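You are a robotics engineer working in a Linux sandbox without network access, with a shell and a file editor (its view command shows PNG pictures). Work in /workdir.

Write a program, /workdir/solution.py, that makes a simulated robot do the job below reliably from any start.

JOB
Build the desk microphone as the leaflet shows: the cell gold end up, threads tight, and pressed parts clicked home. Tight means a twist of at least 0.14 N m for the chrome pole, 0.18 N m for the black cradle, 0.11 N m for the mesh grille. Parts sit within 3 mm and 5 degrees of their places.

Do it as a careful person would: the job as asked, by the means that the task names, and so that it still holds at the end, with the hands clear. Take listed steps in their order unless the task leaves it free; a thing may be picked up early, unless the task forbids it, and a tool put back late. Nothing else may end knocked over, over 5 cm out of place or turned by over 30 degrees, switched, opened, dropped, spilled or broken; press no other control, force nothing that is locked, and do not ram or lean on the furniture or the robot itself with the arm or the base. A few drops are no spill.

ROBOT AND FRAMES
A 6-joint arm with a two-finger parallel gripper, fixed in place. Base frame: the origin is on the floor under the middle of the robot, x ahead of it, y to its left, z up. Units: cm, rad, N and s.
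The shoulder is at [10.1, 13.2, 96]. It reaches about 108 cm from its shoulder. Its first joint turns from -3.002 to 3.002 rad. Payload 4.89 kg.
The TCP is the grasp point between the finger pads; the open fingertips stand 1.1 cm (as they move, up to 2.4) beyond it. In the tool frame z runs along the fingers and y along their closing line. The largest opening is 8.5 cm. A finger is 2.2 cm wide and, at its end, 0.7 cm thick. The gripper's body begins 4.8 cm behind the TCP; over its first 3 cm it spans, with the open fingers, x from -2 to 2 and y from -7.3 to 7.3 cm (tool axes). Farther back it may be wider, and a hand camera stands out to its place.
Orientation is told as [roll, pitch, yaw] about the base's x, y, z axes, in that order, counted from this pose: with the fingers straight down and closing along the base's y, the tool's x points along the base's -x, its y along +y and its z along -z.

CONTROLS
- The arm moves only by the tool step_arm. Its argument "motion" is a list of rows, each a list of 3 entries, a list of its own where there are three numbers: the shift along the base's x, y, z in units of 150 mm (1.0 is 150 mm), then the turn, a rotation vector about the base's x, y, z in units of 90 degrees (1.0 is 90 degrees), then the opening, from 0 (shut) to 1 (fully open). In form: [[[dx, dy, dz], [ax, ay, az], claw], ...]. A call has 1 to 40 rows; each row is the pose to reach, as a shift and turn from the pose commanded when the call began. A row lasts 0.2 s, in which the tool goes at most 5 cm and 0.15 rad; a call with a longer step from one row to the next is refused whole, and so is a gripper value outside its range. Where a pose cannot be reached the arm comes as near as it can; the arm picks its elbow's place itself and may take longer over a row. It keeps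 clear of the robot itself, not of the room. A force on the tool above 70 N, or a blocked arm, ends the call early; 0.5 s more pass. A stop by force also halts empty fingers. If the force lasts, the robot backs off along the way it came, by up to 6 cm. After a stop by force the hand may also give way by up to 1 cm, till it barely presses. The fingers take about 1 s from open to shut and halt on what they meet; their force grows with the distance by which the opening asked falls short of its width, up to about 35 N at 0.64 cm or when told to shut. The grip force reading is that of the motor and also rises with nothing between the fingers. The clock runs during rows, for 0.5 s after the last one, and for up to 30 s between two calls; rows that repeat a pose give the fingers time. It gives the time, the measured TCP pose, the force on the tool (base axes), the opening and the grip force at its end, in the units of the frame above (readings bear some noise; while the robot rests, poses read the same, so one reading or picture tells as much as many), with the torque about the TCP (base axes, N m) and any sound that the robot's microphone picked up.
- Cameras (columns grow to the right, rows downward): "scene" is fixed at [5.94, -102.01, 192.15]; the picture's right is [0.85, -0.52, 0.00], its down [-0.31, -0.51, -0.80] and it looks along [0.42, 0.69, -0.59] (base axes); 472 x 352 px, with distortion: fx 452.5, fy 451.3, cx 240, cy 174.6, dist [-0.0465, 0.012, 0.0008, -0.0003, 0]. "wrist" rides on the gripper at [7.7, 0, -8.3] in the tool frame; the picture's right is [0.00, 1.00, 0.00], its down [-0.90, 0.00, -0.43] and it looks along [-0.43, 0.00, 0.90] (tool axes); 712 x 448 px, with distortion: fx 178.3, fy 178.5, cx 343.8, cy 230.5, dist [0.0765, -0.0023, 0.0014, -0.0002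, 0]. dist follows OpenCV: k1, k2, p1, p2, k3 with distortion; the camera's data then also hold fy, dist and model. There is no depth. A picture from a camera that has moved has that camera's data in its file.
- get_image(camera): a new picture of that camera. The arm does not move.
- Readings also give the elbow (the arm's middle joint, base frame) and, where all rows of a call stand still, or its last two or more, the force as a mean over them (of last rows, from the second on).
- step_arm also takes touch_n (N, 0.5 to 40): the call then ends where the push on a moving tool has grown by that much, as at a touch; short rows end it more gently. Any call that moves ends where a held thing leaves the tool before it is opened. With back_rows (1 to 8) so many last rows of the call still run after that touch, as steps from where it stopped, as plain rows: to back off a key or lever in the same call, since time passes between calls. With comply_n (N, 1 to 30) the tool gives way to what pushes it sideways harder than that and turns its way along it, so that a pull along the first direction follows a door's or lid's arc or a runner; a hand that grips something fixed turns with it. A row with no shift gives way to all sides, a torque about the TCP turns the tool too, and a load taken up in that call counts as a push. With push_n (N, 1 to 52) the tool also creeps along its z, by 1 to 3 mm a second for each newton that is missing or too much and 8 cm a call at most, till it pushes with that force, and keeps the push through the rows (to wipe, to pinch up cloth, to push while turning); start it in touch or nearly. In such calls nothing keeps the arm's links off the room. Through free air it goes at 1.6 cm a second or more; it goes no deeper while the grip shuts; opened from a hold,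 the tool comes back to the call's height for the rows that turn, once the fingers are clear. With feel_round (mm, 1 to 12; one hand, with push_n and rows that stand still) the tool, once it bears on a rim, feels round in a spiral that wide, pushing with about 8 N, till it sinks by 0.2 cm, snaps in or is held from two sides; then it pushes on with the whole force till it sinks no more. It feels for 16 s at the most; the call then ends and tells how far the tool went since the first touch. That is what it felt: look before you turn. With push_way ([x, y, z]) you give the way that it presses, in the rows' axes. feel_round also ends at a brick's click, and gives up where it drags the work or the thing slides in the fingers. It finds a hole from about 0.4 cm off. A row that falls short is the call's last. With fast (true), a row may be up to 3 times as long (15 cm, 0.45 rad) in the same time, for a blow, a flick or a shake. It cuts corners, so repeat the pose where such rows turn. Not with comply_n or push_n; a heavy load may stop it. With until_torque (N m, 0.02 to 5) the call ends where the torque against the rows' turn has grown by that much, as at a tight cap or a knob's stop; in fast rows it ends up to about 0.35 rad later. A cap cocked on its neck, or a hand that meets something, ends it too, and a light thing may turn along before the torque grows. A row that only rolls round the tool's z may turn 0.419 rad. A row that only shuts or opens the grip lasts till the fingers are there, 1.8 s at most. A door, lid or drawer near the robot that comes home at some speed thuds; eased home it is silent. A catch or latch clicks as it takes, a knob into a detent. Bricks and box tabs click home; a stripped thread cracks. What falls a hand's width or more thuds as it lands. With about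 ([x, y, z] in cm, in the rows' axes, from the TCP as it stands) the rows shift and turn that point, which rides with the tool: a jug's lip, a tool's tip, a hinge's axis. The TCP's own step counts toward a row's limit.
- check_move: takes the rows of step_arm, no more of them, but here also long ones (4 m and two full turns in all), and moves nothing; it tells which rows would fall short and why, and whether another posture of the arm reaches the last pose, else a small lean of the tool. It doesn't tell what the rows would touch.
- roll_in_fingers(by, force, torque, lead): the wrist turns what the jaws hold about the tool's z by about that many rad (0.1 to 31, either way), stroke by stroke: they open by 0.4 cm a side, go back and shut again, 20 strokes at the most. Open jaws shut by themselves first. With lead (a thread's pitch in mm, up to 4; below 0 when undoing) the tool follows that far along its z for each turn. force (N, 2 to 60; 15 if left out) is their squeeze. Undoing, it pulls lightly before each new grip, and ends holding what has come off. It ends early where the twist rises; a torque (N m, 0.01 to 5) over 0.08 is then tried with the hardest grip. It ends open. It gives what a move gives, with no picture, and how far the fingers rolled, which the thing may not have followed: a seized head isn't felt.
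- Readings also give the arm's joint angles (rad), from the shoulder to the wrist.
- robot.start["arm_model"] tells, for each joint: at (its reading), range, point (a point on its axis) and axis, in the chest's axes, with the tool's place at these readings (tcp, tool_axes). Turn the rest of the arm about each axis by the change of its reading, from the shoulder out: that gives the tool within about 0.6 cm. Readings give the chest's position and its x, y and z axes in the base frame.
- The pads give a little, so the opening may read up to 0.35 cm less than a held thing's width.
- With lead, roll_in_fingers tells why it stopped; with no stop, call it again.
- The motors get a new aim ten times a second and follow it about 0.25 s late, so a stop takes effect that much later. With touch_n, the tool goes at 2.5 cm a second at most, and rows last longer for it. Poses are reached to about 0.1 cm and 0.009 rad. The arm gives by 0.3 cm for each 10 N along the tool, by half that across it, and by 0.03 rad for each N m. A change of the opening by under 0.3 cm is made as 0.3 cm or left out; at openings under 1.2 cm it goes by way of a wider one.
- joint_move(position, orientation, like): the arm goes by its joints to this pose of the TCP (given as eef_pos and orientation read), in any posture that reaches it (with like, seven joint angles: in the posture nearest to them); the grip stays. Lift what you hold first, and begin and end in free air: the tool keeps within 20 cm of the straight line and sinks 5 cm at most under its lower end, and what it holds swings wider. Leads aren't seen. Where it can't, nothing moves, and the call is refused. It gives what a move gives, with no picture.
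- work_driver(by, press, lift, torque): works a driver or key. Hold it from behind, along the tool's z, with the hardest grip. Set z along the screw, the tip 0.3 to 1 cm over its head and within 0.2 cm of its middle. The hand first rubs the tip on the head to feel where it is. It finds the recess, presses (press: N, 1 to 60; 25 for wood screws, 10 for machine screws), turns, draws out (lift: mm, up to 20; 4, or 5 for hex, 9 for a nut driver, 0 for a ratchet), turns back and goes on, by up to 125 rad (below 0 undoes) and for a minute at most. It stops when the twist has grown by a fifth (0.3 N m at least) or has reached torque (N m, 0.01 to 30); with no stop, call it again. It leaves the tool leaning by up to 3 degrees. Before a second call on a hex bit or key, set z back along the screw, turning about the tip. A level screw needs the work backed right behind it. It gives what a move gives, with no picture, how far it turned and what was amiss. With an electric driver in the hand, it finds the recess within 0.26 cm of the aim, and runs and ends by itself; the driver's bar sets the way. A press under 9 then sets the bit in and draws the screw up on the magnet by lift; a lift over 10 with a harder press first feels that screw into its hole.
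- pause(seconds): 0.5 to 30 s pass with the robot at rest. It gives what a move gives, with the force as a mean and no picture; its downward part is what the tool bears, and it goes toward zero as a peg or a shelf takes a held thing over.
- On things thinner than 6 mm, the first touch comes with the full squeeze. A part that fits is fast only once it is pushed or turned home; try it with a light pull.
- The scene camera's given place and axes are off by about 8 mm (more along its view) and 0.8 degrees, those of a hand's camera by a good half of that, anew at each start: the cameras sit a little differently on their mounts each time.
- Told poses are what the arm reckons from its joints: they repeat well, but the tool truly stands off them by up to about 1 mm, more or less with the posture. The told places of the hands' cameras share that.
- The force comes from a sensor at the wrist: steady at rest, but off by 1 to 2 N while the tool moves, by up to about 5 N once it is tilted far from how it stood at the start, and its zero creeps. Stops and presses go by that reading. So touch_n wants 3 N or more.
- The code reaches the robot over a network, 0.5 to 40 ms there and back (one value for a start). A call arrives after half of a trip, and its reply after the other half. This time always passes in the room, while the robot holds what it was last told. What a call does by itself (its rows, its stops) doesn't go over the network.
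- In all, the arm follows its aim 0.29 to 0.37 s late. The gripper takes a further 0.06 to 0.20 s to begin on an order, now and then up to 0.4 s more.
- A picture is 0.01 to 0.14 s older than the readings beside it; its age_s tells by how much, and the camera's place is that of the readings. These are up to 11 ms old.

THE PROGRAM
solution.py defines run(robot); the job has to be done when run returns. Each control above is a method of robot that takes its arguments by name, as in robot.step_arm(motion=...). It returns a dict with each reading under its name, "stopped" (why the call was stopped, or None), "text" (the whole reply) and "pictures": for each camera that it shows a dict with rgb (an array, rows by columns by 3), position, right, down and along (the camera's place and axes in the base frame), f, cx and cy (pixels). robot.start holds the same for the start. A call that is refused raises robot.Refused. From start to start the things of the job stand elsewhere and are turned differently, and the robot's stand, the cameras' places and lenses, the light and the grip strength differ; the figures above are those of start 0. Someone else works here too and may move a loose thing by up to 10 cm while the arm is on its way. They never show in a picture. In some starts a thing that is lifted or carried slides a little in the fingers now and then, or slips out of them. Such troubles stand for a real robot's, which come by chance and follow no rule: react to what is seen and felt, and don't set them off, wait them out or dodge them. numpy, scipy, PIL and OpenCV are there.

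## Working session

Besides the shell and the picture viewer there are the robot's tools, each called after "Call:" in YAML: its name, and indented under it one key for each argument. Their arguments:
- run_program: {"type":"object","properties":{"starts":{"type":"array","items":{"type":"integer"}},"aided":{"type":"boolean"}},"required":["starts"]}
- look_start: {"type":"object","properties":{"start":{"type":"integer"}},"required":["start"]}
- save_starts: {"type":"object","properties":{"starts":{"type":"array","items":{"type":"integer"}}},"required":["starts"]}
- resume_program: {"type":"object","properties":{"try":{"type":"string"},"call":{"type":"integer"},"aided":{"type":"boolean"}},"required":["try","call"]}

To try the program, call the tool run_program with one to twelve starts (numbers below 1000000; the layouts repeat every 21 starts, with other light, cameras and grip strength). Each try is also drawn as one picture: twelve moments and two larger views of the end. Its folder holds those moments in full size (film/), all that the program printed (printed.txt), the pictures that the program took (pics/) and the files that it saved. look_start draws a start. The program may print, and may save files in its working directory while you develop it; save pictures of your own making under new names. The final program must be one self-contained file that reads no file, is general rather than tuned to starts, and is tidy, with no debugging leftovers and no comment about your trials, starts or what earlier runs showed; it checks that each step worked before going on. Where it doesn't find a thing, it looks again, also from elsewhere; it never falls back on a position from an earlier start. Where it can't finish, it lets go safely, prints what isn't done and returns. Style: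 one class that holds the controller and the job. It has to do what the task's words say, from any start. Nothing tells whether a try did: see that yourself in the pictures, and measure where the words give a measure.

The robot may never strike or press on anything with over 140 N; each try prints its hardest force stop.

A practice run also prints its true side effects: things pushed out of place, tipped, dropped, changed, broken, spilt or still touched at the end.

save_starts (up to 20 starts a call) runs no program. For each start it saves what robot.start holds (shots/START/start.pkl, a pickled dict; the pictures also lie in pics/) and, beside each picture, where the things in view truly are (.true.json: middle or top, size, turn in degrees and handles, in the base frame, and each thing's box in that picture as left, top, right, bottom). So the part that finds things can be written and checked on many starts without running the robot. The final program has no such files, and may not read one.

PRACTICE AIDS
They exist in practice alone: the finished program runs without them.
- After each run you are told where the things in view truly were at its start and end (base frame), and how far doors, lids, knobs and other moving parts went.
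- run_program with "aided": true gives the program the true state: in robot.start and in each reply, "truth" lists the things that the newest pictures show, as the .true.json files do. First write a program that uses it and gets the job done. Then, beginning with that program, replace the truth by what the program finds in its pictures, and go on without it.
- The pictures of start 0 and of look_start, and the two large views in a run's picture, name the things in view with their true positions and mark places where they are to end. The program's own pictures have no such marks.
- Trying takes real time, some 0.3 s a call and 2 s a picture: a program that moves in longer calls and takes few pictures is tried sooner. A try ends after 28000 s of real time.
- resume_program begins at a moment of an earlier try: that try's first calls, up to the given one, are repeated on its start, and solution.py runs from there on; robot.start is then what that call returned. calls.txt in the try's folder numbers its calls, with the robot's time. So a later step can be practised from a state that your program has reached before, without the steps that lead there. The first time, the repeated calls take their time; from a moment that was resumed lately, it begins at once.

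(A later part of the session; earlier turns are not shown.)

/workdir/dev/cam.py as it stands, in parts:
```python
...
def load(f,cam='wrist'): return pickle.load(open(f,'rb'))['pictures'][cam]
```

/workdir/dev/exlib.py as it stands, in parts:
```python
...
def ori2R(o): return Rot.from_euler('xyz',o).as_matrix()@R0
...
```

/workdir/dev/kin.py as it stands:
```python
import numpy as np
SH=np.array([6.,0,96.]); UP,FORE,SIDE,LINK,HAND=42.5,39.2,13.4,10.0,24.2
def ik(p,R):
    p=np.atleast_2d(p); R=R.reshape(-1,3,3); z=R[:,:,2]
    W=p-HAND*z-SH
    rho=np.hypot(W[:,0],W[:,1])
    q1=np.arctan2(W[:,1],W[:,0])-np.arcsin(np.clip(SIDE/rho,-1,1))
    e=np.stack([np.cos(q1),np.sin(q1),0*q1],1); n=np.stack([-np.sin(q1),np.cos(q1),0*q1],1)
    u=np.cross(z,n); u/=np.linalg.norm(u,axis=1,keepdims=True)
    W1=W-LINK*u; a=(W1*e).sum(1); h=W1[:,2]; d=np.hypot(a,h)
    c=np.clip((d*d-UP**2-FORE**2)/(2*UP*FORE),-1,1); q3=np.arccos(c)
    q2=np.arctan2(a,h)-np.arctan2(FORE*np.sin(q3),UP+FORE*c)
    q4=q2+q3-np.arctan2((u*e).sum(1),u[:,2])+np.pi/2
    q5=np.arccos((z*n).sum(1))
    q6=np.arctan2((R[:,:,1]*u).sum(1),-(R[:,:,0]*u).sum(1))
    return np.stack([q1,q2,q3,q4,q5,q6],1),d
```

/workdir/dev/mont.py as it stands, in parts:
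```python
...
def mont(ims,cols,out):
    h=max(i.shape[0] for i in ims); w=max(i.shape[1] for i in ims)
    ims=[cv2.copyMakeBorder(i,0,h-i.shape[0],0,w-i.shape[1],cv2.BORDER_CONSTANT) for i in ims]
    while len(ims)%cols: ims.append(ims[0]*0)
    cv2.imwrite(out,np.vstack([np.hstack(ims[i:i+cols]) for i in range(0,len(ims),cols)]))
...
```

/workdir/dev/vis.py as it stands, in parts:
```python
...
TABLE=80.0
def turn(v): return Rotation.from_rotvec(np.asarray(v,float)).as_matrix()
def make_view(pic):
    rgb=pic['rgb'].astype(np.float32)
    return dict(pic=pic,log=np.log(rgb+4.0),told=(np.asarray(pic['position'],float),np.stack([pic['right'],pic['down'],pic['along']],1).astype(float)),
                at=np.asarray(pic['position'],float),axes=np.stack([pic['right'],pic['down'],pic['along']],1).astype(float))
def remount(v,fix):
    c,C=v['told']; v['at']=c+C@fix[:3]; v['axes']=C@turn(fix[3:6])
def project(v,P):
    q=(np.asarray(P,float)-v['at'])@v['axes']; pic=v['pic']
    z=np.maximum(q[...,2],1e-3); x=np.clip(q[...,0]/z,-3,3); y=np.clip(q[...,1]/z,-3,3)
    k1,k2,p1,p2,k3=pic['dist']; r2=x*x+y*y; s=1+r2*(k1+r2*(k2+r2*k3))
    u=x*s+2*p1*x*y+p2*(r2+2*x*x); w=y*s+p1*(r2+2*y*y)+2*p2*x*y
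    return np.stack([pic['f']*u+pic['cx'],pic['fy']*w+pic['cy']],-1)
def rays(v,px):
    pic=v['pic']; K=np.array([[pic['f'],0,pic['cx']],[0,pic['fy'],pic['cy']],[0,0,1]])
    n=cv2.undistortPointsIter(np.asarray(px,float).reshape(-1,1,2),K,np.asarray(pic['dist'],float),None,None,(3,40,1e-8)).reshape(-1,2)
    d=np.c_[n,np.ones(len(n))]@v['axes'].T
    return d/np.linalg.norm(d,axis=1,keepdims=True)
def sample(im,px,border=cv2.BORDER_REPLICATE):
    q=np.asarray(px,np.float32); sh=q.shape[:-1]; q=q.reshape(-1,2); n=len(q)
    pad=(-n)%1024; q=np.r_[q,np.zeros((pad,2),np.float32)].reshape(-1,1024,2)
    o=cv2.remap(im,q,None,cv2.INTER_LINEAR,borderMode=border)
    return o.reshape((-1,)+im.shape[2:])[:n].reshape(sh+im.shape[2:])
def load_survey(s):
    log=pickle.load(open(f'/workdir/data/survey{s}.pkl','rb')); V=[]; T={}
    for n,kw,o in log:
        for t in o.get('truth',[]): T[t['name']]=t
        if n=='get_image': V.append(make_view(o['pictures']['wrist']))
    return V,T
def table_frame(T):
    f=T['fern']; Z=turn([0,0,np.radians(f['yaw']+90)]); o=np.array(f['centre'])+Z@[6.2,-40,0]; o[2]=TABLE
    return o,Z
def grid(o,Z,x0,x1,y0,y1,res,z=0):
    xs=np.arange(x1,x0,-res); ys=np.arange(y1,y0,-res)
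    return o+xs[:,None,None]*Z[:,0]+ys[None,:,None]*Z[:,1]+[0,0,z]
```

View /workdir/pics/a.png

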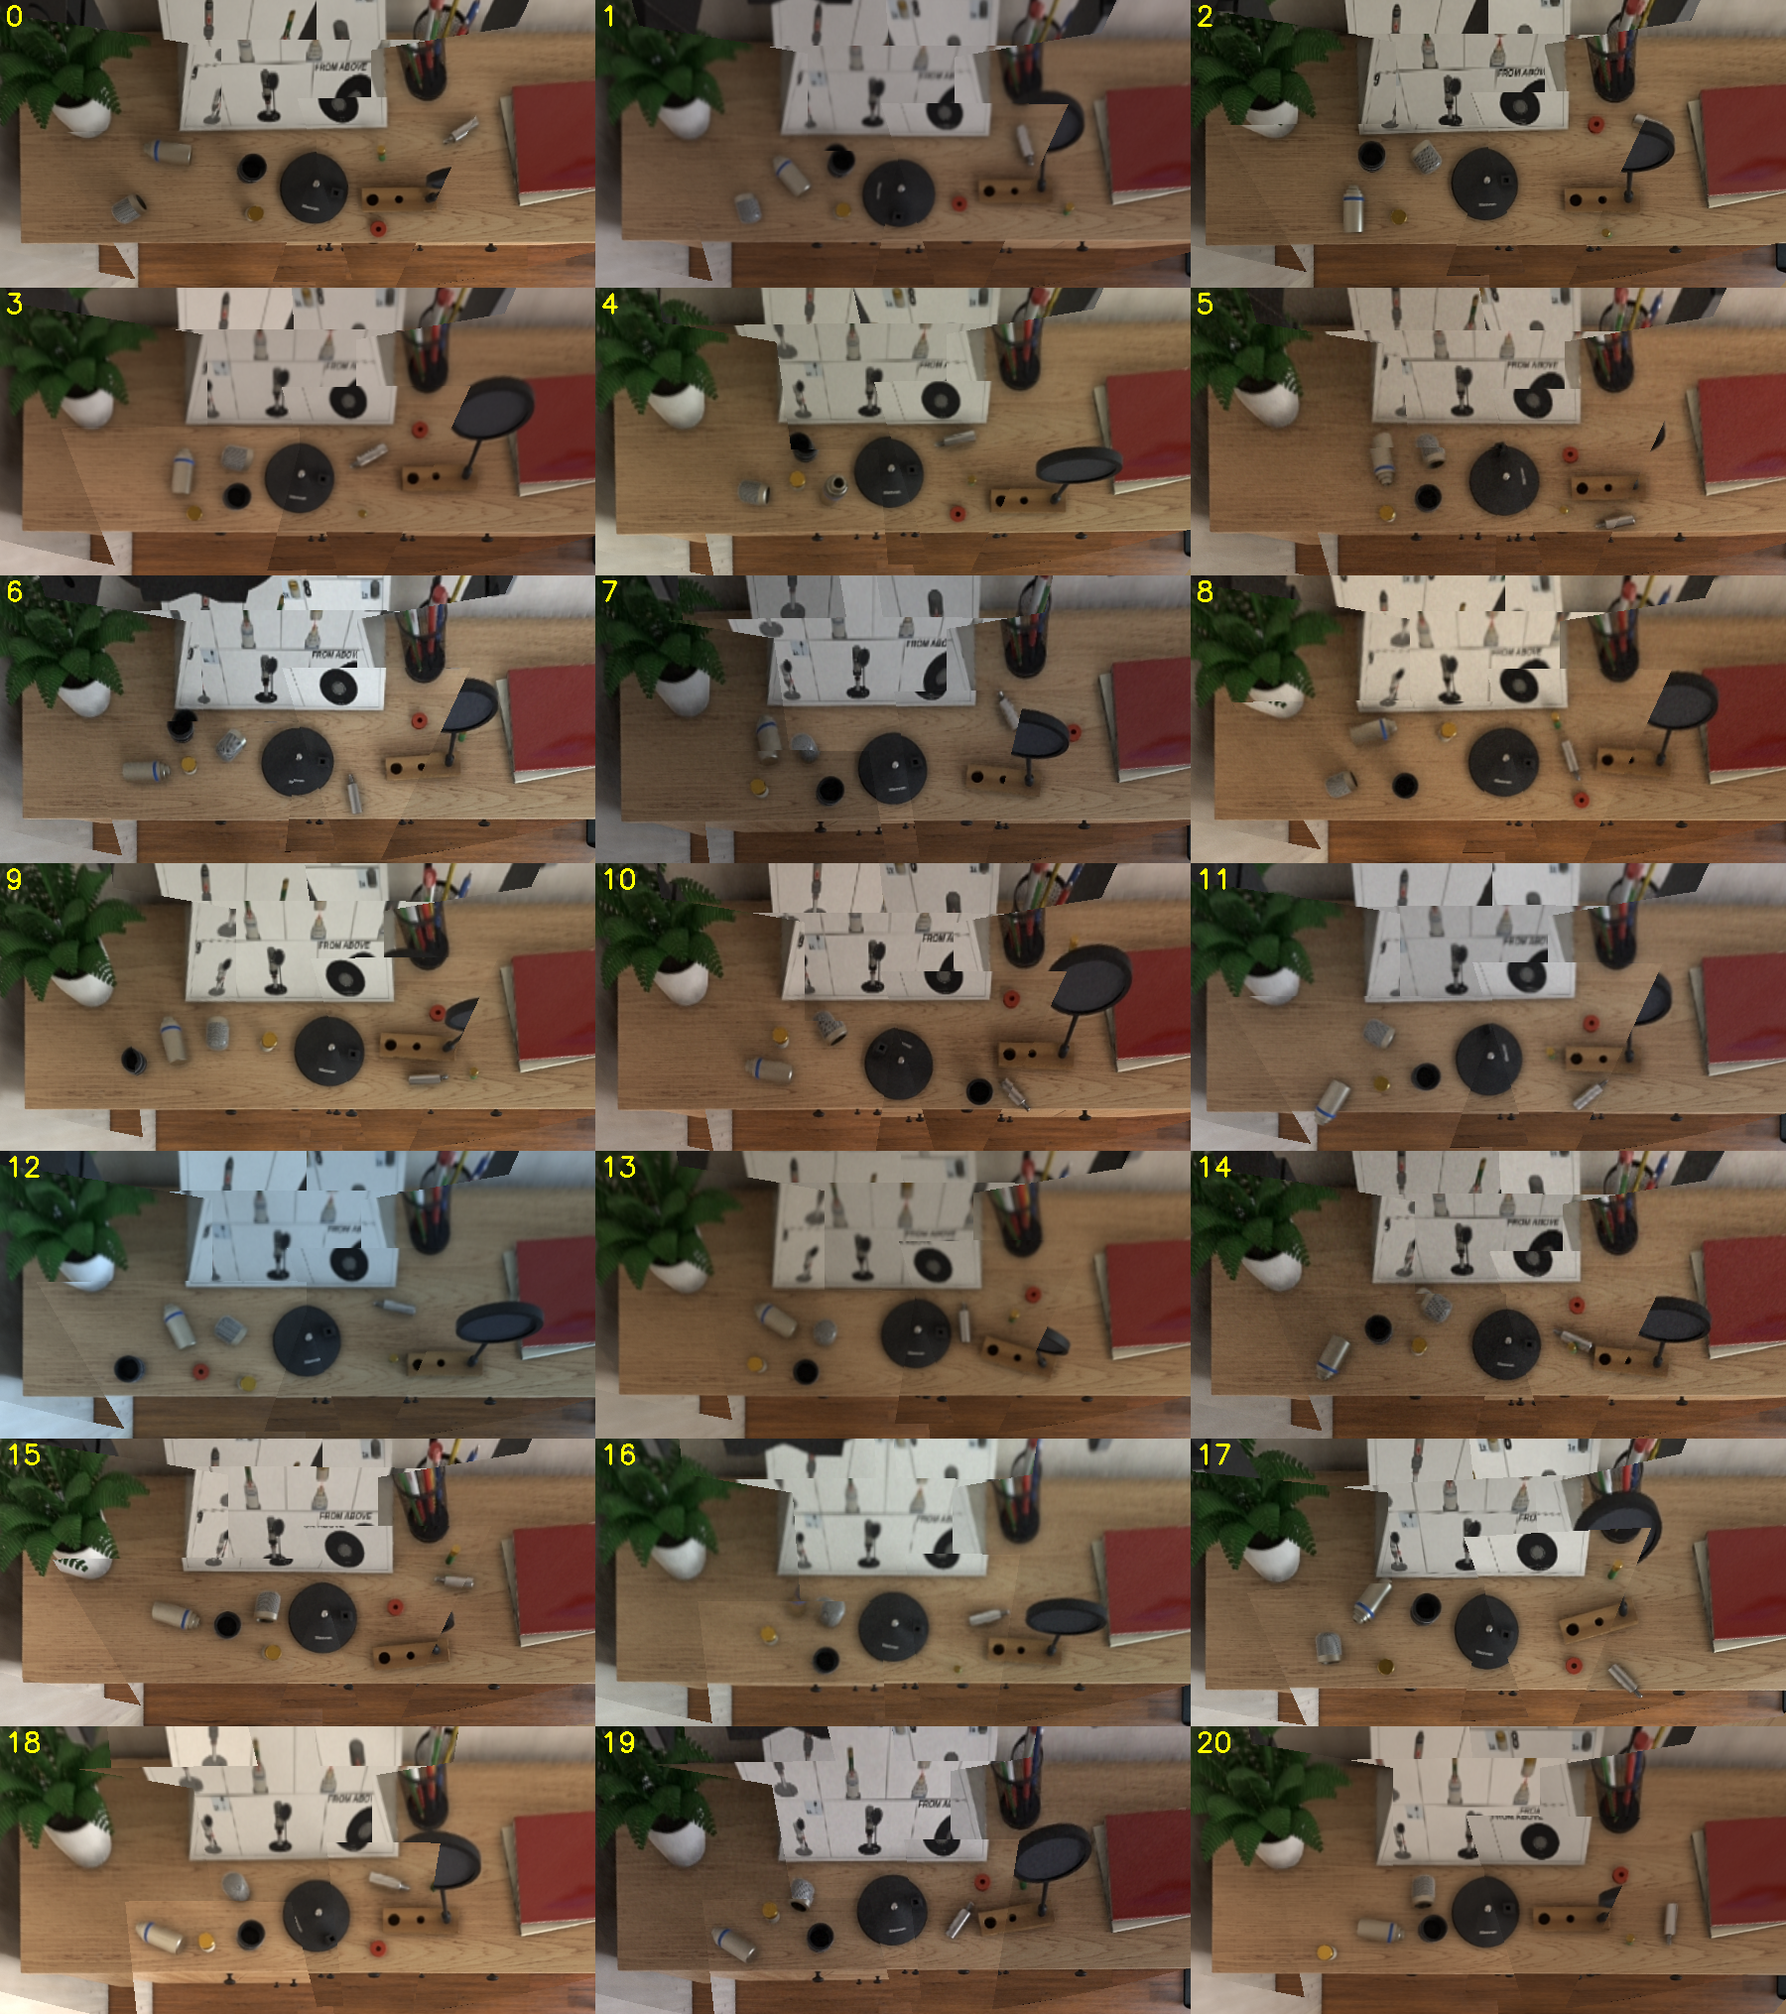

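```bash
cd /workdir; cat > dev/calib.py <<'E'
from vis import *
from scipy.optimize import least_squares
def seen(v,q): return (q[...,0]>12)&(q[...,0]<700)&(q[...,1]>6)&(q[...,1]<252)
def on_plane(v,px,z):
    d=rays(v,px); return v['at']+d*((z-v['at'][2])/d[:,2])[:,None]
def grain(v,G,res):
    q=project(v,G); L=sample(v['log'],q); ok=seen(v,q)&(((G-v['at'])@v['axes'][:,2])>5)
    ok&=np.linalg.norm(G-v['at'],axis=2)<1.75*(v['at'][2]-TABLE)
    if ok.sum()<100: return L[...,0]*0,ok
    ch=np.stack([L[...,0]-L[...,1],L[...,1]-L[...,2]],-1); ch=cv2.GaussianBlur(ch,(0,0),1.5)
    lum=L.mean(2); g=cv2.GaussianBlur(lum,(0,0),0.7)-cv2.GaussianBlur(lum,(0,0),3.0)
    ok&=np.linalg.norm(ch-np.median(ch[ok],0),axis=2)<0.09
    ok&=np.abs(g)<0.14
    ok&=np.abs(lum-np.median(lum[ok]))<0.4
    ok=cv2.erode(ok.astype(np.uint8),np.ones((5,5),np.uint8))>0
    return np.where(ok,g,0).astype(np.float32),ok
def matches(V,o,Z,height,reach,res=0.2,half=12):
    G=grid(o,Z,-30,4,-50,50,res); G[...,2]=height
    M=[grain(v,G,res) for v in V]; out=[]; m=half+reach
    for r in range(m,G.shape[0]-m,half):
        for c in range(m,G.shape[1]-m,half):
            good=[k for k,(g,ok) in enumerate(M) if ok[r-half:r+half+1,c-half:c+half+1].mean()>0.9]
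            for a in good:
                for b in good:
                    if b<=a: continue
                    S=cv2.matchTemplate(M[b][0][r-m:r+m+1,c-m:c+m+1],M[a][0][r-half:r+half+1,c-half:c+half+1],cv2.TM_CCOEFF_NORMED)
                    i,j=np.unravel_index(S.argmax(),S.shape)
                    if S[i,j]<0.55 or min(i,j)<1 or max(i,j)>=2*reach: continue
                    s=S[i-1:i+2,j-1:j+2].astype(float)
                    g=np.array([s[2,1]-s[0,1],s[1,2]-s[1,0]])/2
                    x=(s[2,2]+s[0,0]-s[0,2]-s[2,0])/4
                    H=-np.array([[s[2,1]+s[0,1]-2*s[1,1],x],[x,s[1,2]+s[1,0]-2*s[1,1]]])
                    if np.linalg.eigvalsh(H)[0]<0.004: continue
                    d=np.array([i,j])-reach+np.linalg.solve(H,g)
                    Wt=np.linalg.cholesky(H/(1.05-S[i,j])).T@Z[:,:2].T[:,:2]
                    out.append((a,b,project(V[a],G[r,c]),project(V[b],G[r,c]-res*(Z[:,:2]@d)),Wt))
    return out
def calibrate(V,o,Z,free_h=False,verbose=False):
    fix=np.zeros(7)
    for reach in (9,3):
        for v in V: remount(v,fix)
        M=matches(V,o,Z,TABLE+fix[6],reach)
        a,b,pa,pb,W=[np.array(x) for x in zip(*M)]
        def local(k,p):
            d=np.zeros((len(k),3))
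            for i,v in enumerate(V):
                if (k==i).any(): d[k==i]=rays(v,p[k==i])@v['axes']
            return d
        da,db=local(a,pa),local(b,pb)
        c=np.array([v['told'][0] for v in V]); C=np.array([v['told'][1] for v in V])
        def hit(k,d,f):
            at=c[k]+C[k]@f[:3]; r=np.einsum('nij,nj->ni',C[k],d@turn(f[3:6]).T)
            return (at+r*((TABLE+f[6]-at[:,2])/r[:,2])[:,None])[:,:2]
        prior=np.array([.5,.5,.5,.01,.01,.01,2 if free_h else 0.001])
        def res(f): return np.r_[np.einsum('nij,nj->ni',W,hit(a,da,f)-hit(b,db,f)).ravel()/0.03,f/prior*0.5]
        sol=least_squares(res,fix,loss='soft_l1',x_scale=prior); sol=least_squares(res,sol.x,loss='cauchy',f_scale=1.5,x_scale=prior); fix=sol.x
        if verbose: print(len(M),np.median(np.abs(sol.fun)).round(2),np.round(fix[:3],3),np.degrees(fix[3:6]).round(2),fix[6].round(3))
    for v in V: remount(v,fix)
    return fix,len(M),np.median(np.abs(sol.fun))
if __name__=='__main__':
    import time
    np.set_printoptions(precision=2,suppress=True,linewidth=170)
    F={}
    for s in range(21):
        V,T=load_survey(s); o,Z=table_frame(T); t=time.time()
        f,n,r=calibrate(V[1:],o,Z); t=time.time()-t; F[s]=f
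        g,_,_=calibrate(V[1:],o,Z,True)
        print(s,n,round(r,2),f[:3],np.degrees(f[3:6]),'| free h',g[:3]-f[:3],np.degrees(g[3:6]-f[3:6]),g[6].round(2),round(t,1))
    pickle.dump(F,open('/workdir/data/fix.pkl','wb'))
E
python3 dev/calib.py
```

```text
0 694 1.06 [ 0.16 -0.29  0.18] [ 0.47 -0.15  0.14] | free h [-0.  0.  0.] [ 0.  0. -0.] -0.07 0.7
1 525 0.86 [ 0.27 -0.1  -1.43] [0.2  0.04 0.06] | free h [0. 0. 0.] [ 0.01 -0.   -0.  ] -0.03 0.5
2 691 1.39 [-0.2  -1.    0.41] [-0.74 -0.48 -0.02] | free h [0. 0. 0.] [ 0. -0. -0.] -0.15 0.7
3 602 0.66 [-0.27 -0.34 -0.34] [-0.4   0.49 -0.01] | free h [0. 0. 0.] [ 0. -0.  0.] -0.04 0.6
4 709 0.65 [-0.1  -0.14 -0.01] [ 0.19 -0.32  0.75] | free h [0. 0. 0.] [ 0.01 -0.    0.  ] -0.01 0.7
5 413 0.74 [-0.02 -0.02 -0.4 ] [ 0.09 -0.81  0.02] | free h [0.01 0.02 0.04] [ 0.05 -0.01  0.  ] -0.05 0.5
6 683 0.67 [-0.17  0.5  -1.02] [ 0.1  -0.17 -0.16] | free h [-0. -0.  0.] [0. 0. 0.] -0.08 0.6
7 458 0.63 [0.2  0.13 0.19] [0.48 0.37 0.72] | free h [-0. -0.  0.] [0. 0. 0.] -0.06 0.5
8 591 0.7 [ 0.3   0.07 -0.48] [-0.13 -0.03 -0.07] | free h [0. 0. 0.] [ 0. -0. -0.] -0.09 0.6
9 654 0.82 [ 0.2   0.06 -0.24] [-0.24  0.17  0.32] | free h [-0. -0.  0.] [0. 0. 0.] -0.1 0.6
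10 662 0.94 [-0.05 -0.08  0.28] [-0.13  0.38  0.41] | free h [-0.  0.  0.] [0. 0. 0.] -0.08 0.6
11 690 0.84 [-0.25  0.12  1.02] [-0.04 -0.12 -0.42] | free h [-0. -0. -0.] [-0.  0.  0.] -0.17 0.7
12 743 0.74 [ 0.26 -0.08  0.37] [ 0.09  0.39 -0.01] | free h [0. 0. 0.] [ 0. -0.  0.] -0.21 0.7
13 750 0.69 [ 0.18  0.36 -0.45] [ 0.19 -0.   -0.26] | free h [0. 0. 0.] [ 0. -0. -0.] -0.09 0.7
14 488 0.89 [-0.07 -0.19  0.02] [-0.06  0.09 -0.1 ] | free h [ 0. -0.  0.] [ 0. -0. -0.] -0.08 0.6
15 689 0.59 [ 0.18 -0.2   0.1 ] [-0.09  0.19  0.04] | free h [-0. -0.  0.] [ 0.  0. -0.] -0.08 0.6
16 636 0.72 [-0.23  0.28 -0.46] [ 0.57 -0.02 -0.22] | free h [ 0. -0.  0.] [ 0. -0. -0.] -0.13 0.6
17 672 1.46 [-0.18 -0.13  1.85] [-0.11  0.24 -0.16] | free h [-0.  0.  0.] [0. 0. 0.] -0.06 0.6
18 456 1.07 [0.2  0.19 0.77] [0.7  0.07 0.06] | free h [-0.  0.  0.] [ 0.01 -0.    0.  ] -0.22 0.6
19 364 0.61 [-0.16  0.17 -0.34] [ 0.59 -0.06  0.35] | free h [-0. -0.  0.] [-0. -0.  0.] -0.1 0.5
20 665 1.08 [0.06 0.39 0.33] [ 0.18  0.36 -0.29] | free h [0. 0. 0.] [ 0. -0.  0.] -0.13 0.7
```

```bash
cd /workdir; cat > dev/chk_fing.py <<'E'
import sys; sys.path.insert(0,'dev')
from vis import *; from mont import *; from exlib import ori2R
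F=pickle.load(open('data/fix.pkl','rb'))
def mount(s):
    log=pickle.load(open(f'data/survey{s}.pkl','rb')); ps=[];Cs=[]
    for n,kw,o in log:
        if 'eef_pos' in o: last=o
        if 'wrist' in o['pictures']:
            c=o['pictures']['wrist']; Rm=ori2R(last['orientation']); pm=np.array(last['eef_pos'])
            ps.append(Rm.T@(c['position']-pm)); Cs.append(Rm.T@np.stack([c['right'],c['down'],c['along']],1))
    return np.mean(ps,0),Rotation.from_matrix(Cs).mean().as_matrix()
if __name__=='__main__':
  ims=[]
  for s in (0,1,2,6,11,17,18,7):
    V,T=load_survey(s); v=V[1]; v['told']=mount(s); remount(v,F[s])
    im=v['pic']['rgb'][:,:,::-1]; z=3; x0,y0=200,230
    im=cv2.resize(np.ascontiguousarray(im[y0:y0+150,x0:x0+290]),None,fx=z,fy=z,interpolation=cv2.INTER_CUBIC); im=(255*(im/255.)**0.6).astype(np.uint8)
    for sg in(-1,1):
        P=np.array([[x,sg*y,zz] for x in(-1.1,1.1) for y in(4.25,4.95) for zz in(1.1,-2.65)])
        q=(project(v,P)-[x0,y0]+0.5)*z-0.5
        for a in q: cv2.circle(im,tuple(np.round(a*8).astype(int)),16,(0,255,0),-1,cv2.LINE_AA,3)
    ims.append(im)
  mont(ims,2,'pics/a.png')
E
python3 dev/chk_fing.py
```

```text
(no output)
```

View /workdir/pics/a.png

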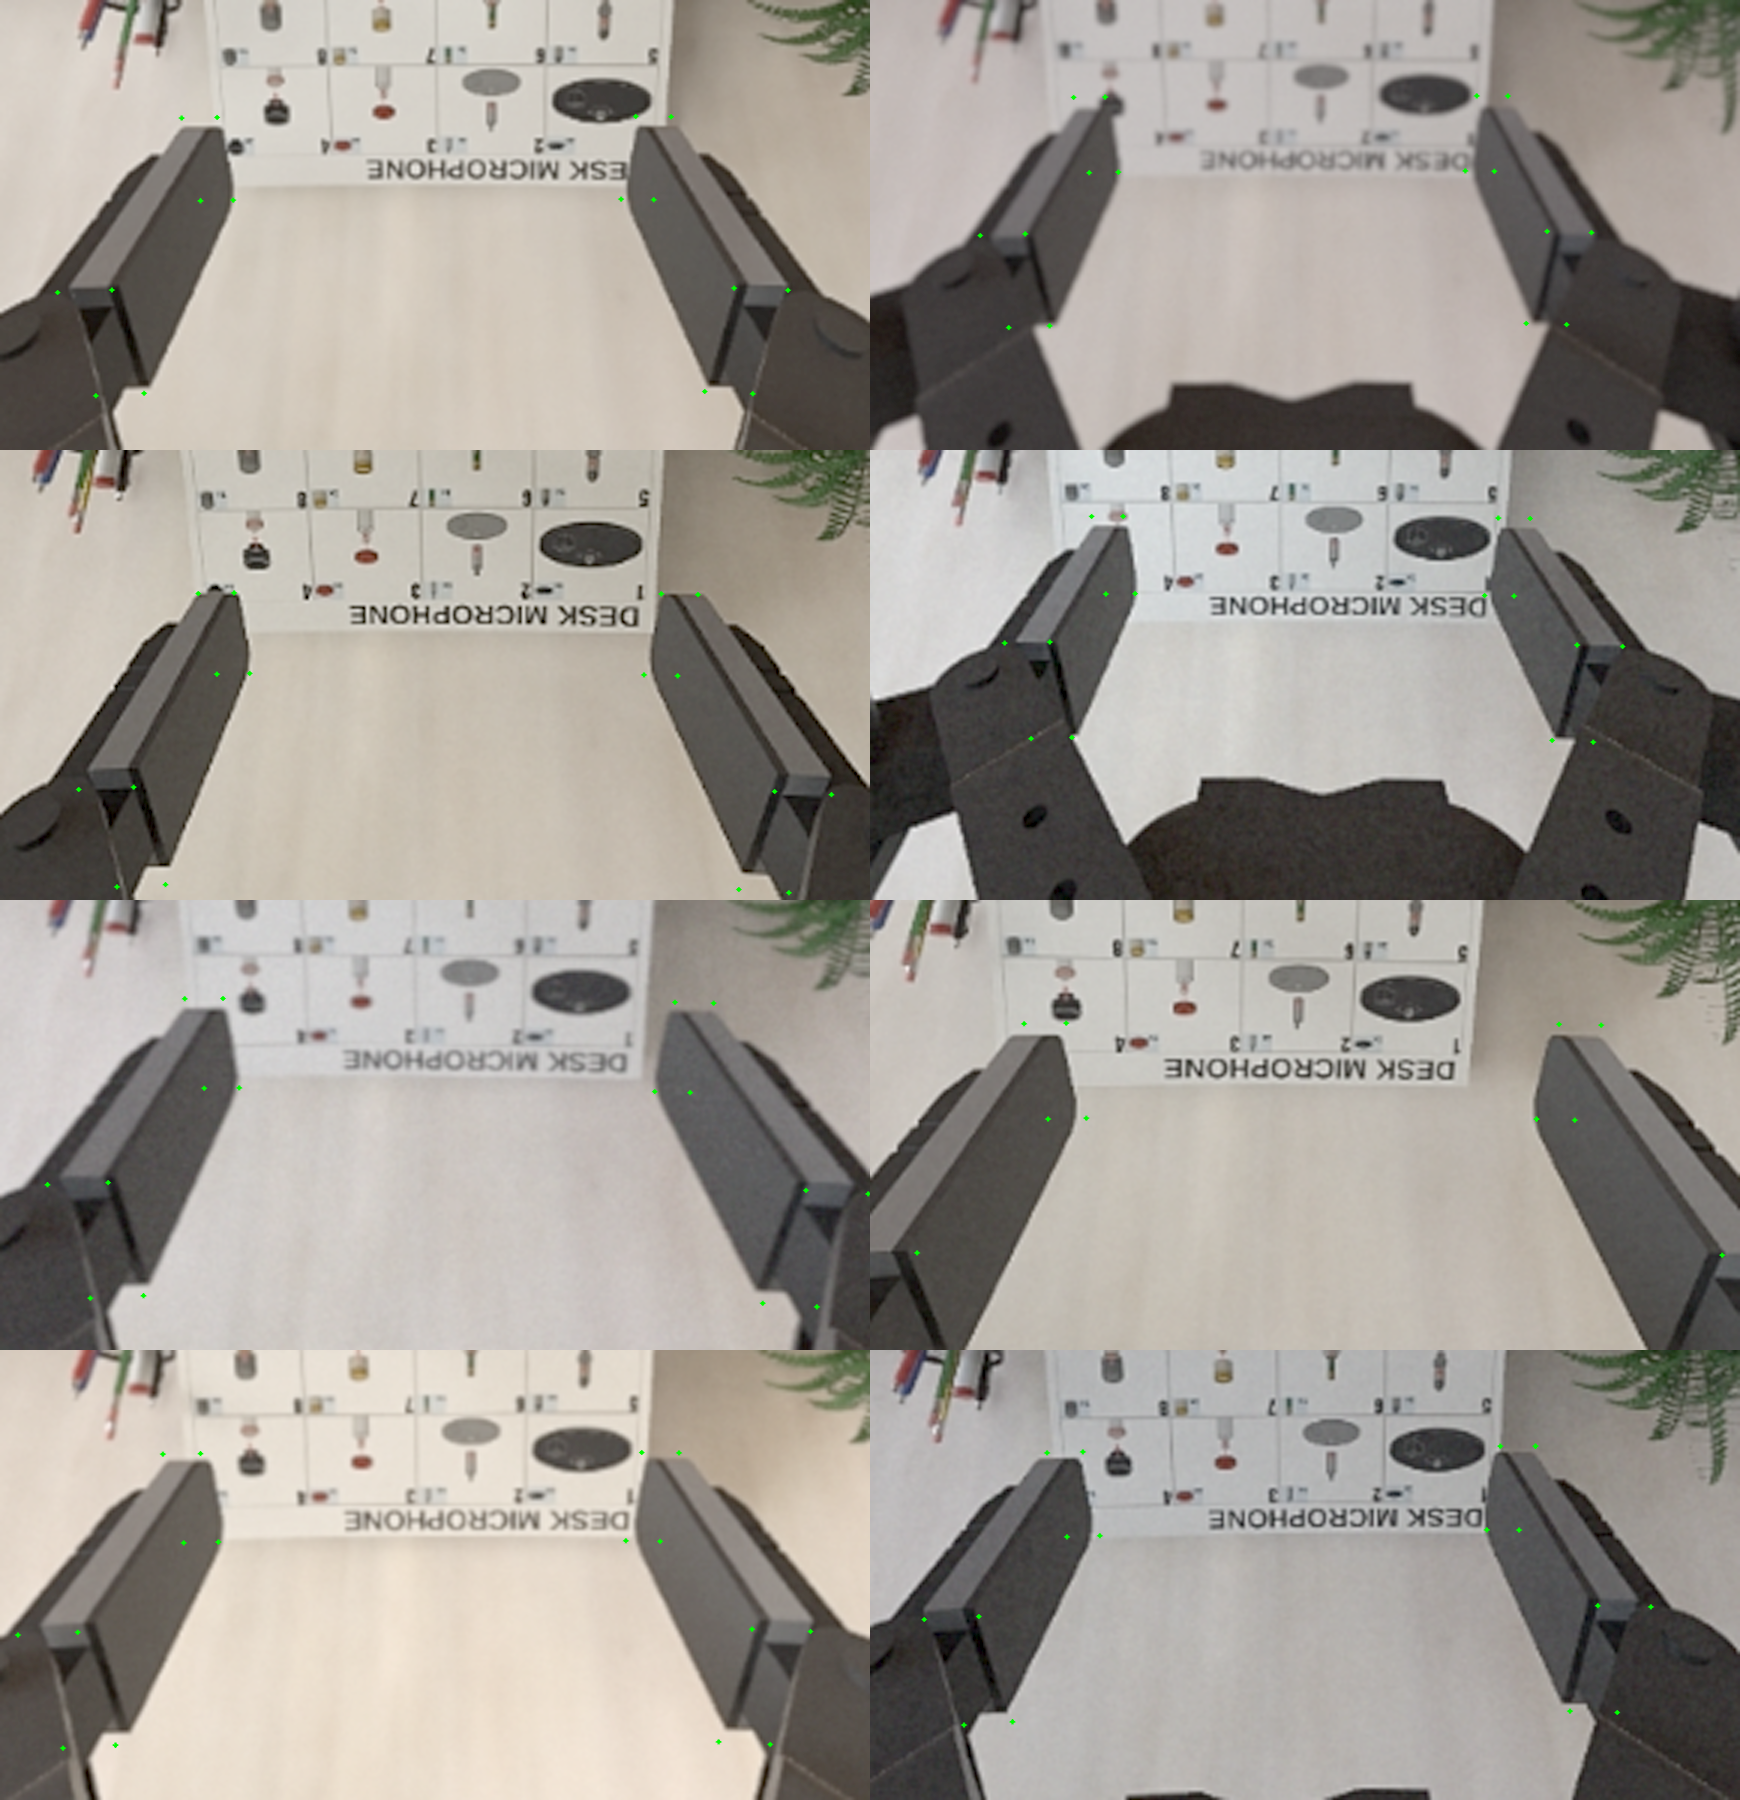

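```bash
cd /workdir; cat > dev/side.py <<'E'
import sys; sys.path.insert(0,'dev')
from vis import *; from mont import *
F=pickle.load(open('data/fix.pkl','rb'))
def getv(f,s):
    v=make_view(pickle.load(open(f,'rb'))['pictures']['wrist']); remount(v,F[s]); return v
def plane(v,O,U,Vv,u0,u1,v0,v1,res=0.02,gam=0.7,step=0.5):
    us=np.arange(u0,u1,res); vs=np.arange(v1,v0,-res)
    P=np.asarray(O,float)+us[None,:,None]*np.asarray(U)+vs[:,None,None]*np.asarray(Vv)
    q=project(v,P).astype(np.float32)
    im=cv2.remap(np.ascontiguousarray(v['pic']['rgb'][:,:,::-1]),q[...,0],q[...,1],cv2.INTER_CUBIC); im=(255*(im/255.)**gam).astype(np.uint8)
    for a in np.arange(np.ceil(u0/step)*step,u1,step):
        for b in np.arange(np.ceil(v0/step)*step,v1,step):
            whole=abs(a-round(a))<1e-6 and abs(b-round(b))<1e-6
            cv2.circle(im,(int((a-u0)/res),int((v1-b)/res)),2 if whole else 1,(0,0,255) if abs(a)<1e-6 or abs(b)<1e-6 else (0,255,0),-1)
    return im
def side(v,c,w,h,**k):
    d=np.array(c,float)-v['at']; d[2]=0; d/=np.linalg.norm(d)
    return plane(v,c,[d[1],-d[0],0],[0,0,1],-w,w,-1,h,**k)
E
python3 - <<'E'
import sys; sys.path.insert(0,'dev')
from side import *
d='runs/005_start2/'
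b=[79.8,6.3,80]
ims=[side(getv(d+'base_side2.pkl',2),b,8,4.5,gam=0.5,res=0.018),plane(getv(d+'base_0.pkl',2),[79.8,6.3,83.2],[0,-1,0],[1,0,0],-8,8,-2.75,2.75,gam=0.5,res=0.018)]
ims+=[side(getv(d+'cell_obl.pkl',2),[70,-18.6,80],4,6,res=0.018), side(getv(d+'cell_obl.pkl',2),[76.6,-22.6,80],8,25,res=0.06,step=1)]
V,T=load_survey(16)
for v in V: remount(v,F[16])
ims+=[plane(V[7],[91,-13.7,81.1],[0,-1,0],[1,0,0],-8,8,-4,4,step=1,res=0.02)]
mont(ims,2,'pics/a.png')
E
```

```text
(no output)
```

View /workdir/pics/a.png

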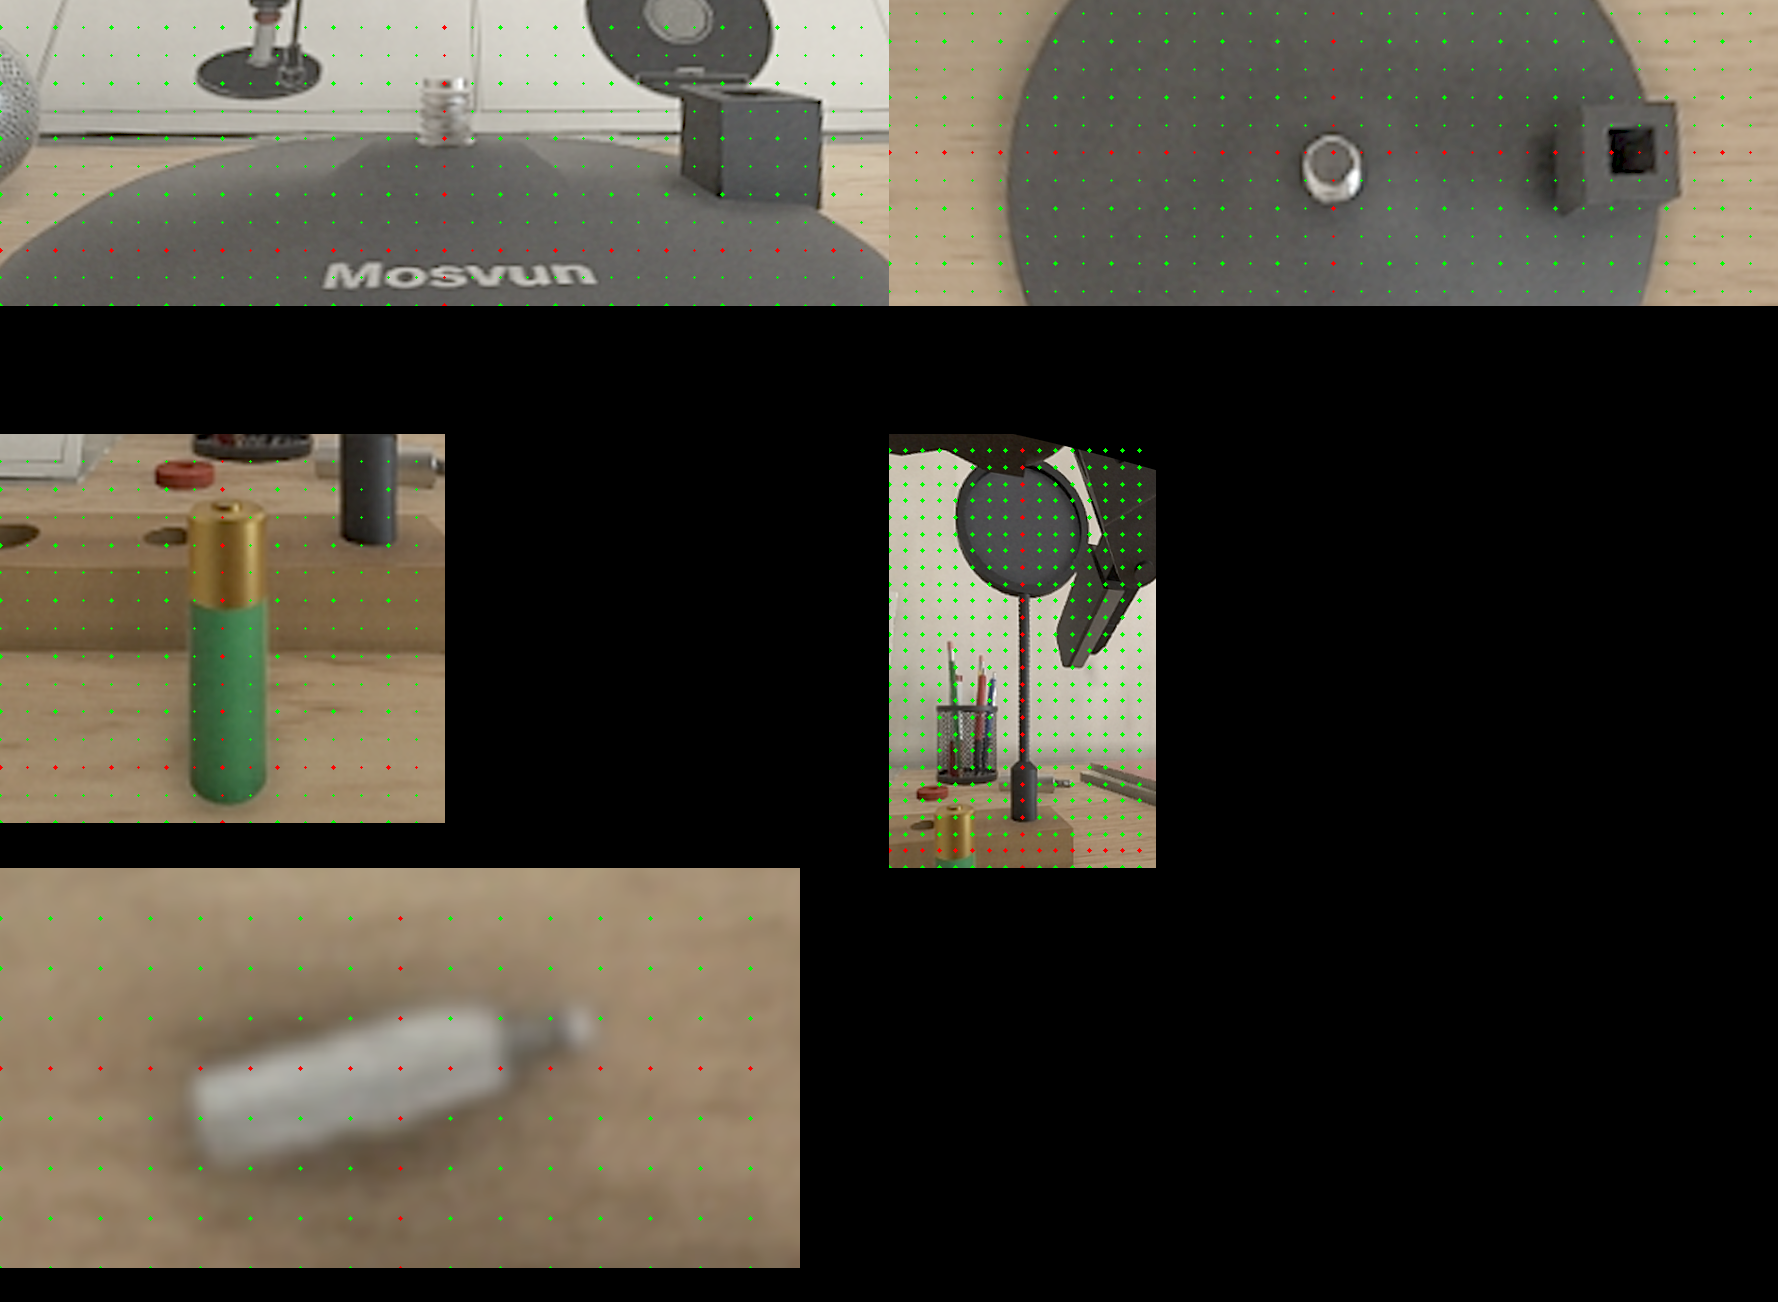

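```bash
cd /workdir; cat > dev/calib2.py <<'E'
import sys; sys.path.insert(0,'dev')
from calib import *
from kin import *
from chk_fing import mount
def joint_axes(p,R):
    z=R[:,2]; W=p-HAND*z; q=ik(p,R)[0][0]
    e=np.array([np.cos(q[0]),np.sin(q[0]),0]); n=np.array([-np.sin(q[0]),np.cos(q[0]),0])
    u=np.cross(z,n); u/=np.linalg.norm(u); W1=W-LINK*u; E=SH+UP*(e*np.sin(q[1])+np.array([0,0,np.cos(q[1])]))
    return [(SH,n),(E,n),(W1,n),(W,u)]
np.set_printoptions(precision=2,suppress=True,linewidth=190)
F=pickle.load(open('data/fix.pkl','rb'))
for s in (0,2,4,10,11,12,17,18,20):
    V,T=load_survey(s); o,Z=table_frame(T); V=V[1:]; fix=F[s]
    for v in V: remount(v,fix)
    M=matches(V,o,Z,TABLE+fix[6],3); a,b,pa,pb,W=[np.array(x) for x in zip(*M)]
    def local(k,p):
        d=np.zeros((len(k),3))
        for i,v in enumerate(V):
            if (k==i).any(): d[k==i]=rays(v,p[k==i])@v['axes']
        return d/d[:,2:]
    da,db=local(a,pa),local(b,pb)
    c=np.array([v['told'][0] for v in V]); C=np.array([v['told'][1] for v in V]); mp,mC=mount(s)
    J=[joint_axes(c[i]-C[i]@mC.T@mp,C[i]@mC.T) for i in range(len(V))]
    def poses(f):
        cc=[];CC=[]
        for i in range(len(V)):
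            w=sum(f[7+j]*J[i][j][1] for j in range(4)); t=sum(f[7+j]*np.cross(J[i][j][1],c[i]-J[i][j][0]) for j in range(4))
            cc.append(c[i]+t+C[i]@f[:3]); CC.append(turn(w)@C[i]@turn(f[3:6]))
        return np.array(cc),np.array(CC)
    def hit(k,d,f,P):
        d=d.copy(); r2=(d[:,:2]**2).sum(1,keepdims=True); d[:,:2]=d[:,:2]*(1+f[11]+f[14]*r2)+f[12:14]
        at=P[0][k]; r=np.einsum('nij,nj->ni',P[1][k],d)
        return (at+r*((TABLE+f[6]-at[:,2])/r[:,2])[:,None])[:,:2]
    prior=np.array([1,1,1,.02,.02,.02,1,.002,.002,.002,.002,.02,.02,.02,.02])
    for nm,idx in (('base',range(7)),('joints',range(11)),('f',list(range(7))+[11]),('lens',list(range(7))+[11,12,13,14]),('all',range(15))):
        idx=list(idx)
        def full(x): f=np.zeros(15); f[idx]=x; return f
        def res(x):
            f=full(x); P=poses(f); r=np.einsum('nij,nj->ni',W,hit(a,da,f,P)-hit(b,db,f,P)).ravel()/0.03
            return np.r_[np.sign(r)*1.5*np.sqrt(np.log1p((r/1.5)**2)),f/prior]
        sol=least_squares(res,np.r_[fix,np.zeros(8)][idx],x_scale=prior[idx]); f=full(sol.x)
        print(s,nm.ljust(6),np.median(np.abs(sol.fun)).round(2),int(sol.cost),f[:3],np.degrees(f[3:6]),'h',f[6].round(2),f[7:11]*1e3,f[11:]*100)
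E
python3 dev/calib2.py
```

```text
0 base   0.95 924 [ 0.16 -0.28  0.18] [ 0.47 -0.15  0.13] h -0.06 [0. 0. 0. 0.] [0. 0. 0. 0.]
0 joints 0.68 612 [ 0.2  -0.31  0.4 ] [ 0.58 -0.22  0.16] h -0.46 [-3.04  9.65 -7.83  1.11] [0. 0. 0. 0.]
0 f      0.91 914 [ 0.16 -0.28  0.05] [ 0.47 -0.15  0.14] h -0.07 [0. 0. 0. 0.] [-0.34  0.    0.    0.  ]
0 lens   0.88 899 [ 0.15 -0.32  0.17] [ 0.57 -0.15  0.14] h -0.07 [0. 0. 0. 0.] [-0.06  0.    0.27 -0.03]
0 all    0.59 527 [ 0.17 -0.36  0.61] [ 0.81 -0.21  0.14] h -0.4 [-4.01  9.26 -6.75  1.48] [ 0.47  0.07  0.52 -0.11]
2 base   1.16 1338 [-0.2  -0.99  0.41] [-0.73 -0.48 -0.02] h -0.15 [0. 0. 0. 0.] [0. 0. 0. 0.]
2 joints 1.06 1261 [-0.21 -0.95  0.56] [-0.58 -0.5   0.05] h -0.52 [-0.42  6.72 -6.88 -0.72] [0. 0. 0. 0.]
2 f      1.17 1337 [-0.21 -0.99  0.37] [-0.72 -0.48 -0.02] h -0.16 [0. 0. 0. 0.] [-0.12  0.    0.    0.  ]
2 lens   1.08 1287 [-0.16 -1.08  0.58] [-0.57 -0.51 -0.03] h -0.16 [0. 0. 0. 0.] [ 0.24 -0.07  0.51  0.11]
2 all    1.03 1236 [-0.16 -1.01  0.81] [-0.39 -0.51  0.06] h -0.47 [-0.96  6.14 -5.58 -1.03] [ 0.52 -0.1   0.49  0.03]
4 base   0.63 477 [-0.1  -0.14 -0.  ] [ 0.19 -0.33  0.75] h -0.01 [0. 0. 0. 0.] [0. 0. 0. 0.]
4 joints 0.57 419 [-0.05 -0.13  0.05] [ 0.23 -0.38  0.68] h 0.04 [-2.26  1.83 -1.33  1.55] [0. 0. 0. 0.]
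4 f      0.63 476 [-0.09 -0.14 -0.04] [ 0.19 -0.33  0.75] h -0.01 [0. 0. 0. 0.] [-0.09  0.    0.    0.  ]
4 lens   0.59 449 [-0.16 -0.13 -0.12] [ 0.15 -0.36  0.75] h -0.01 [0. 0. 0. 0.] [-0.31  0.25 -0.11  0.04]
4 all    0.53 376 [-0.15 -0.13  0.02] [ 0.23 -0.42  0.63] h -0.0 [-1.98  2.06 -1.81  2.28] [-0.07  0.38 -0.03  0.01]
10 base   0.87 773 [-0.05 -0.09  0.28] [-0.13  0.39  0.41] h -0.07 [0. 0. 0. 0.] [0. 0. 0. 0.]
10 joints 0.77 634 [ 0.03 -0.07  0.41] [-0.03  0.29  0.35] h -0.2 [-2.39  4.17 -2.5   1.94] [0. 0. 0. 0.]
10 f      0.87 772 [-0.05 -0.09  0.35] [-0.13  0.39  0.41] h -0.07 [0. 0. 0. 0.] [0.18 0.   0.   0.  ]
10 lens   0.78 723 [-0.11 -0.14  0.52] [0.04 0.36 0.41] h -0.08 [0. 0. 0. 0.] [0.49 0.25 0.42 0.08]
10 all    0.67 536 [-0.06 -0.12  0.66] [0.29 0.21 0.28] h -0.08 [-4.68  4.17 -1.22  3.46] [ 0.4   0.49  0.62 -0.01]
11 base   0.77 669 [-0.25  0.12  1.02] [-0.04 -0.12 -0.42] h -0.17 [0. 0. 0. 0.] [0. 0. 0. 0.]
11 joints 0.77 652 [-0.26  0.13  1.02] [-0.02 -0.11 -0.41] h 0.05 [-3.05 -0.66  1.56  0.  ] [0. 0. 0. 0.]
11 f      0.77 669 [-0.25  0.13  0.98] [-0.03 -0.12 -0.42] h -0.17 [0. 0. 0. 0.] [-0.12  0.    0.    0.  ]
11 lens   0.73 606 [-0.41  0.09  1.11] [ 0.09 -0.16 -0.43] h -0.19 [0. 0. 0. 0.] [0.19 0.56 0.29 0.03]
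11 all    0.7 565 [-0.39  0.06  1.22] [ 0.28 -0.17 -0.48] h 0.16 [-5.41 -0.52  2.25  1.38] [ 0.34  0.57  0.64 -0.01]
12 base   0.68 695 [ 0.26 -0.09  0.36] [ 0.07  0.4  -0.01] h -0.2 [0. 0. 0. 0.] [0. 0. 0. 0.]
12 joints 0.63 621 [ 0.27 -0.14  0.4 ] [ 0.01  0.37 -0.04] h -0.69 [ 3.41  5.32 -7.58  0.48] [0. 0. 0. 0.]
12 f      0.68 695 [ 0.26 -0.09  0.37] [ 0.07  0.39 -0.01] h -0.2 [0. 0. 0. 0.] [0.02 0.   0.   0.  ]
12 lens   0.66 671 [ 0.24 -0.15  0.47] [ 0.14  0.4  -0.01] h -0.19 [0. 0. 0. 0.] [ 0.28  0.07  0.3  -0.  ]
12 all    0.65 605 [ 0.21 -0.17  0.4 ] [ 0.01  0.35 -0.06] h -0.7 [ 3.23  5.68 -7.96  0.85] [ 0.05  0.22  0.07 -0.02]
17 base   1.22 1575 [-0.17 -0.13  1.84] [-0.1   0.22 -0.15] h -0.06 [0. 0. 0. 0.] [0. 0. 0. 0.]
17 joints 1.21 1399 [-0.28 -0.09  1.75] [-0.13  0.34  0.13] h 0.49 [-6.68 -1.01  1.5  -4.26] [0. 0. 0. 0.]
17 f      1.22 1573 [-0.18 -0.11  1.77] [-0.08  0.22 -0.15] h -0.06 [0. 0. 0. 0.] [-0.23  0.    0.    0.  ]
17 lens   1.19 1546 [-0.17 -0.19  2.01] [ 0.01  0.18 -0.16] h -0.06 [0. 0. 0. 0.] [0.36 0.07 0.38 0.11]
17 all    1.08 1325 [-0.21 -0.18  1.96] [0.27 0.39 0.16] h 0.7 [-8.45 -3.07  4.42 -4.59] [ 0.32 -0.26  0.94  0.05]
18 base   0.93 639 [0.2  0.19 0.78] [0.7  0.07 0.06] h -0.23 [0. 0. 0. 0.] [0. 0. 0. 0.]
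18 joints 0.79 555 [0.15 0.18 0.74] [0.67 0.12 0.21] h 0.41 [-5.65 -3.31  8.25 -2.43] [0. 0. 0. 0.]
18 f      0.94 638 [0.2  0.19 0.86] [0.71 0.08 0.06] h -0.22 [0. 0. 0. 0.] [0.2 0.  0.  0. ]
18 lens   0.81 583 [0.1  0.18 1.04] [1.   0.13 0.06] h -0.3 [0. 0. 0. 0.] [ 0.52  0.15  0.46 -0.15]
18 all    0.74 533 [0.12 0.14 0.81] [0.85 0.12 0.2 ] h 0.4 [-6.49 -2.95  8.68 -2.02] [ 0.03  0.11  0.34 -0.05]
20 base   0.91 1189 [0.06 0.38 0.32] [ 0.17  0.36 -0.29] h -0.13 [0. 0. 0. 0.] [0. 0. 0. 0.]
20 joints 0.86 1098 [0.04 0.41 0.29] [ 0.19  0.39 -0.29] h 0.16 [-2.52 -1.64  0.26 -0.54] [0. 0. 0. 0.]
20 f      0.95 1179 [0.05 0.37 0.18] [ 0.16  0.37 -0.29] h -0.14 [0. 0. 0. 0.] [-0.39  0.    0.    0.  ]
20 lens   0.85 1136 [0.12 0.29 0.46] [ 0.27  0.36 -0.29] h -0.13 [0. 0. 0. 0.] [ 0.31 -0.17  0.4   0.02]
20 all    0.75 1001 [0.11 0.31 0.56] [ 0.28  0.35 -0.29] h 0.29 [-3.34 -3.02  1.99 -0.76] [ 0.66 -0.12  0.4   0.14]
```

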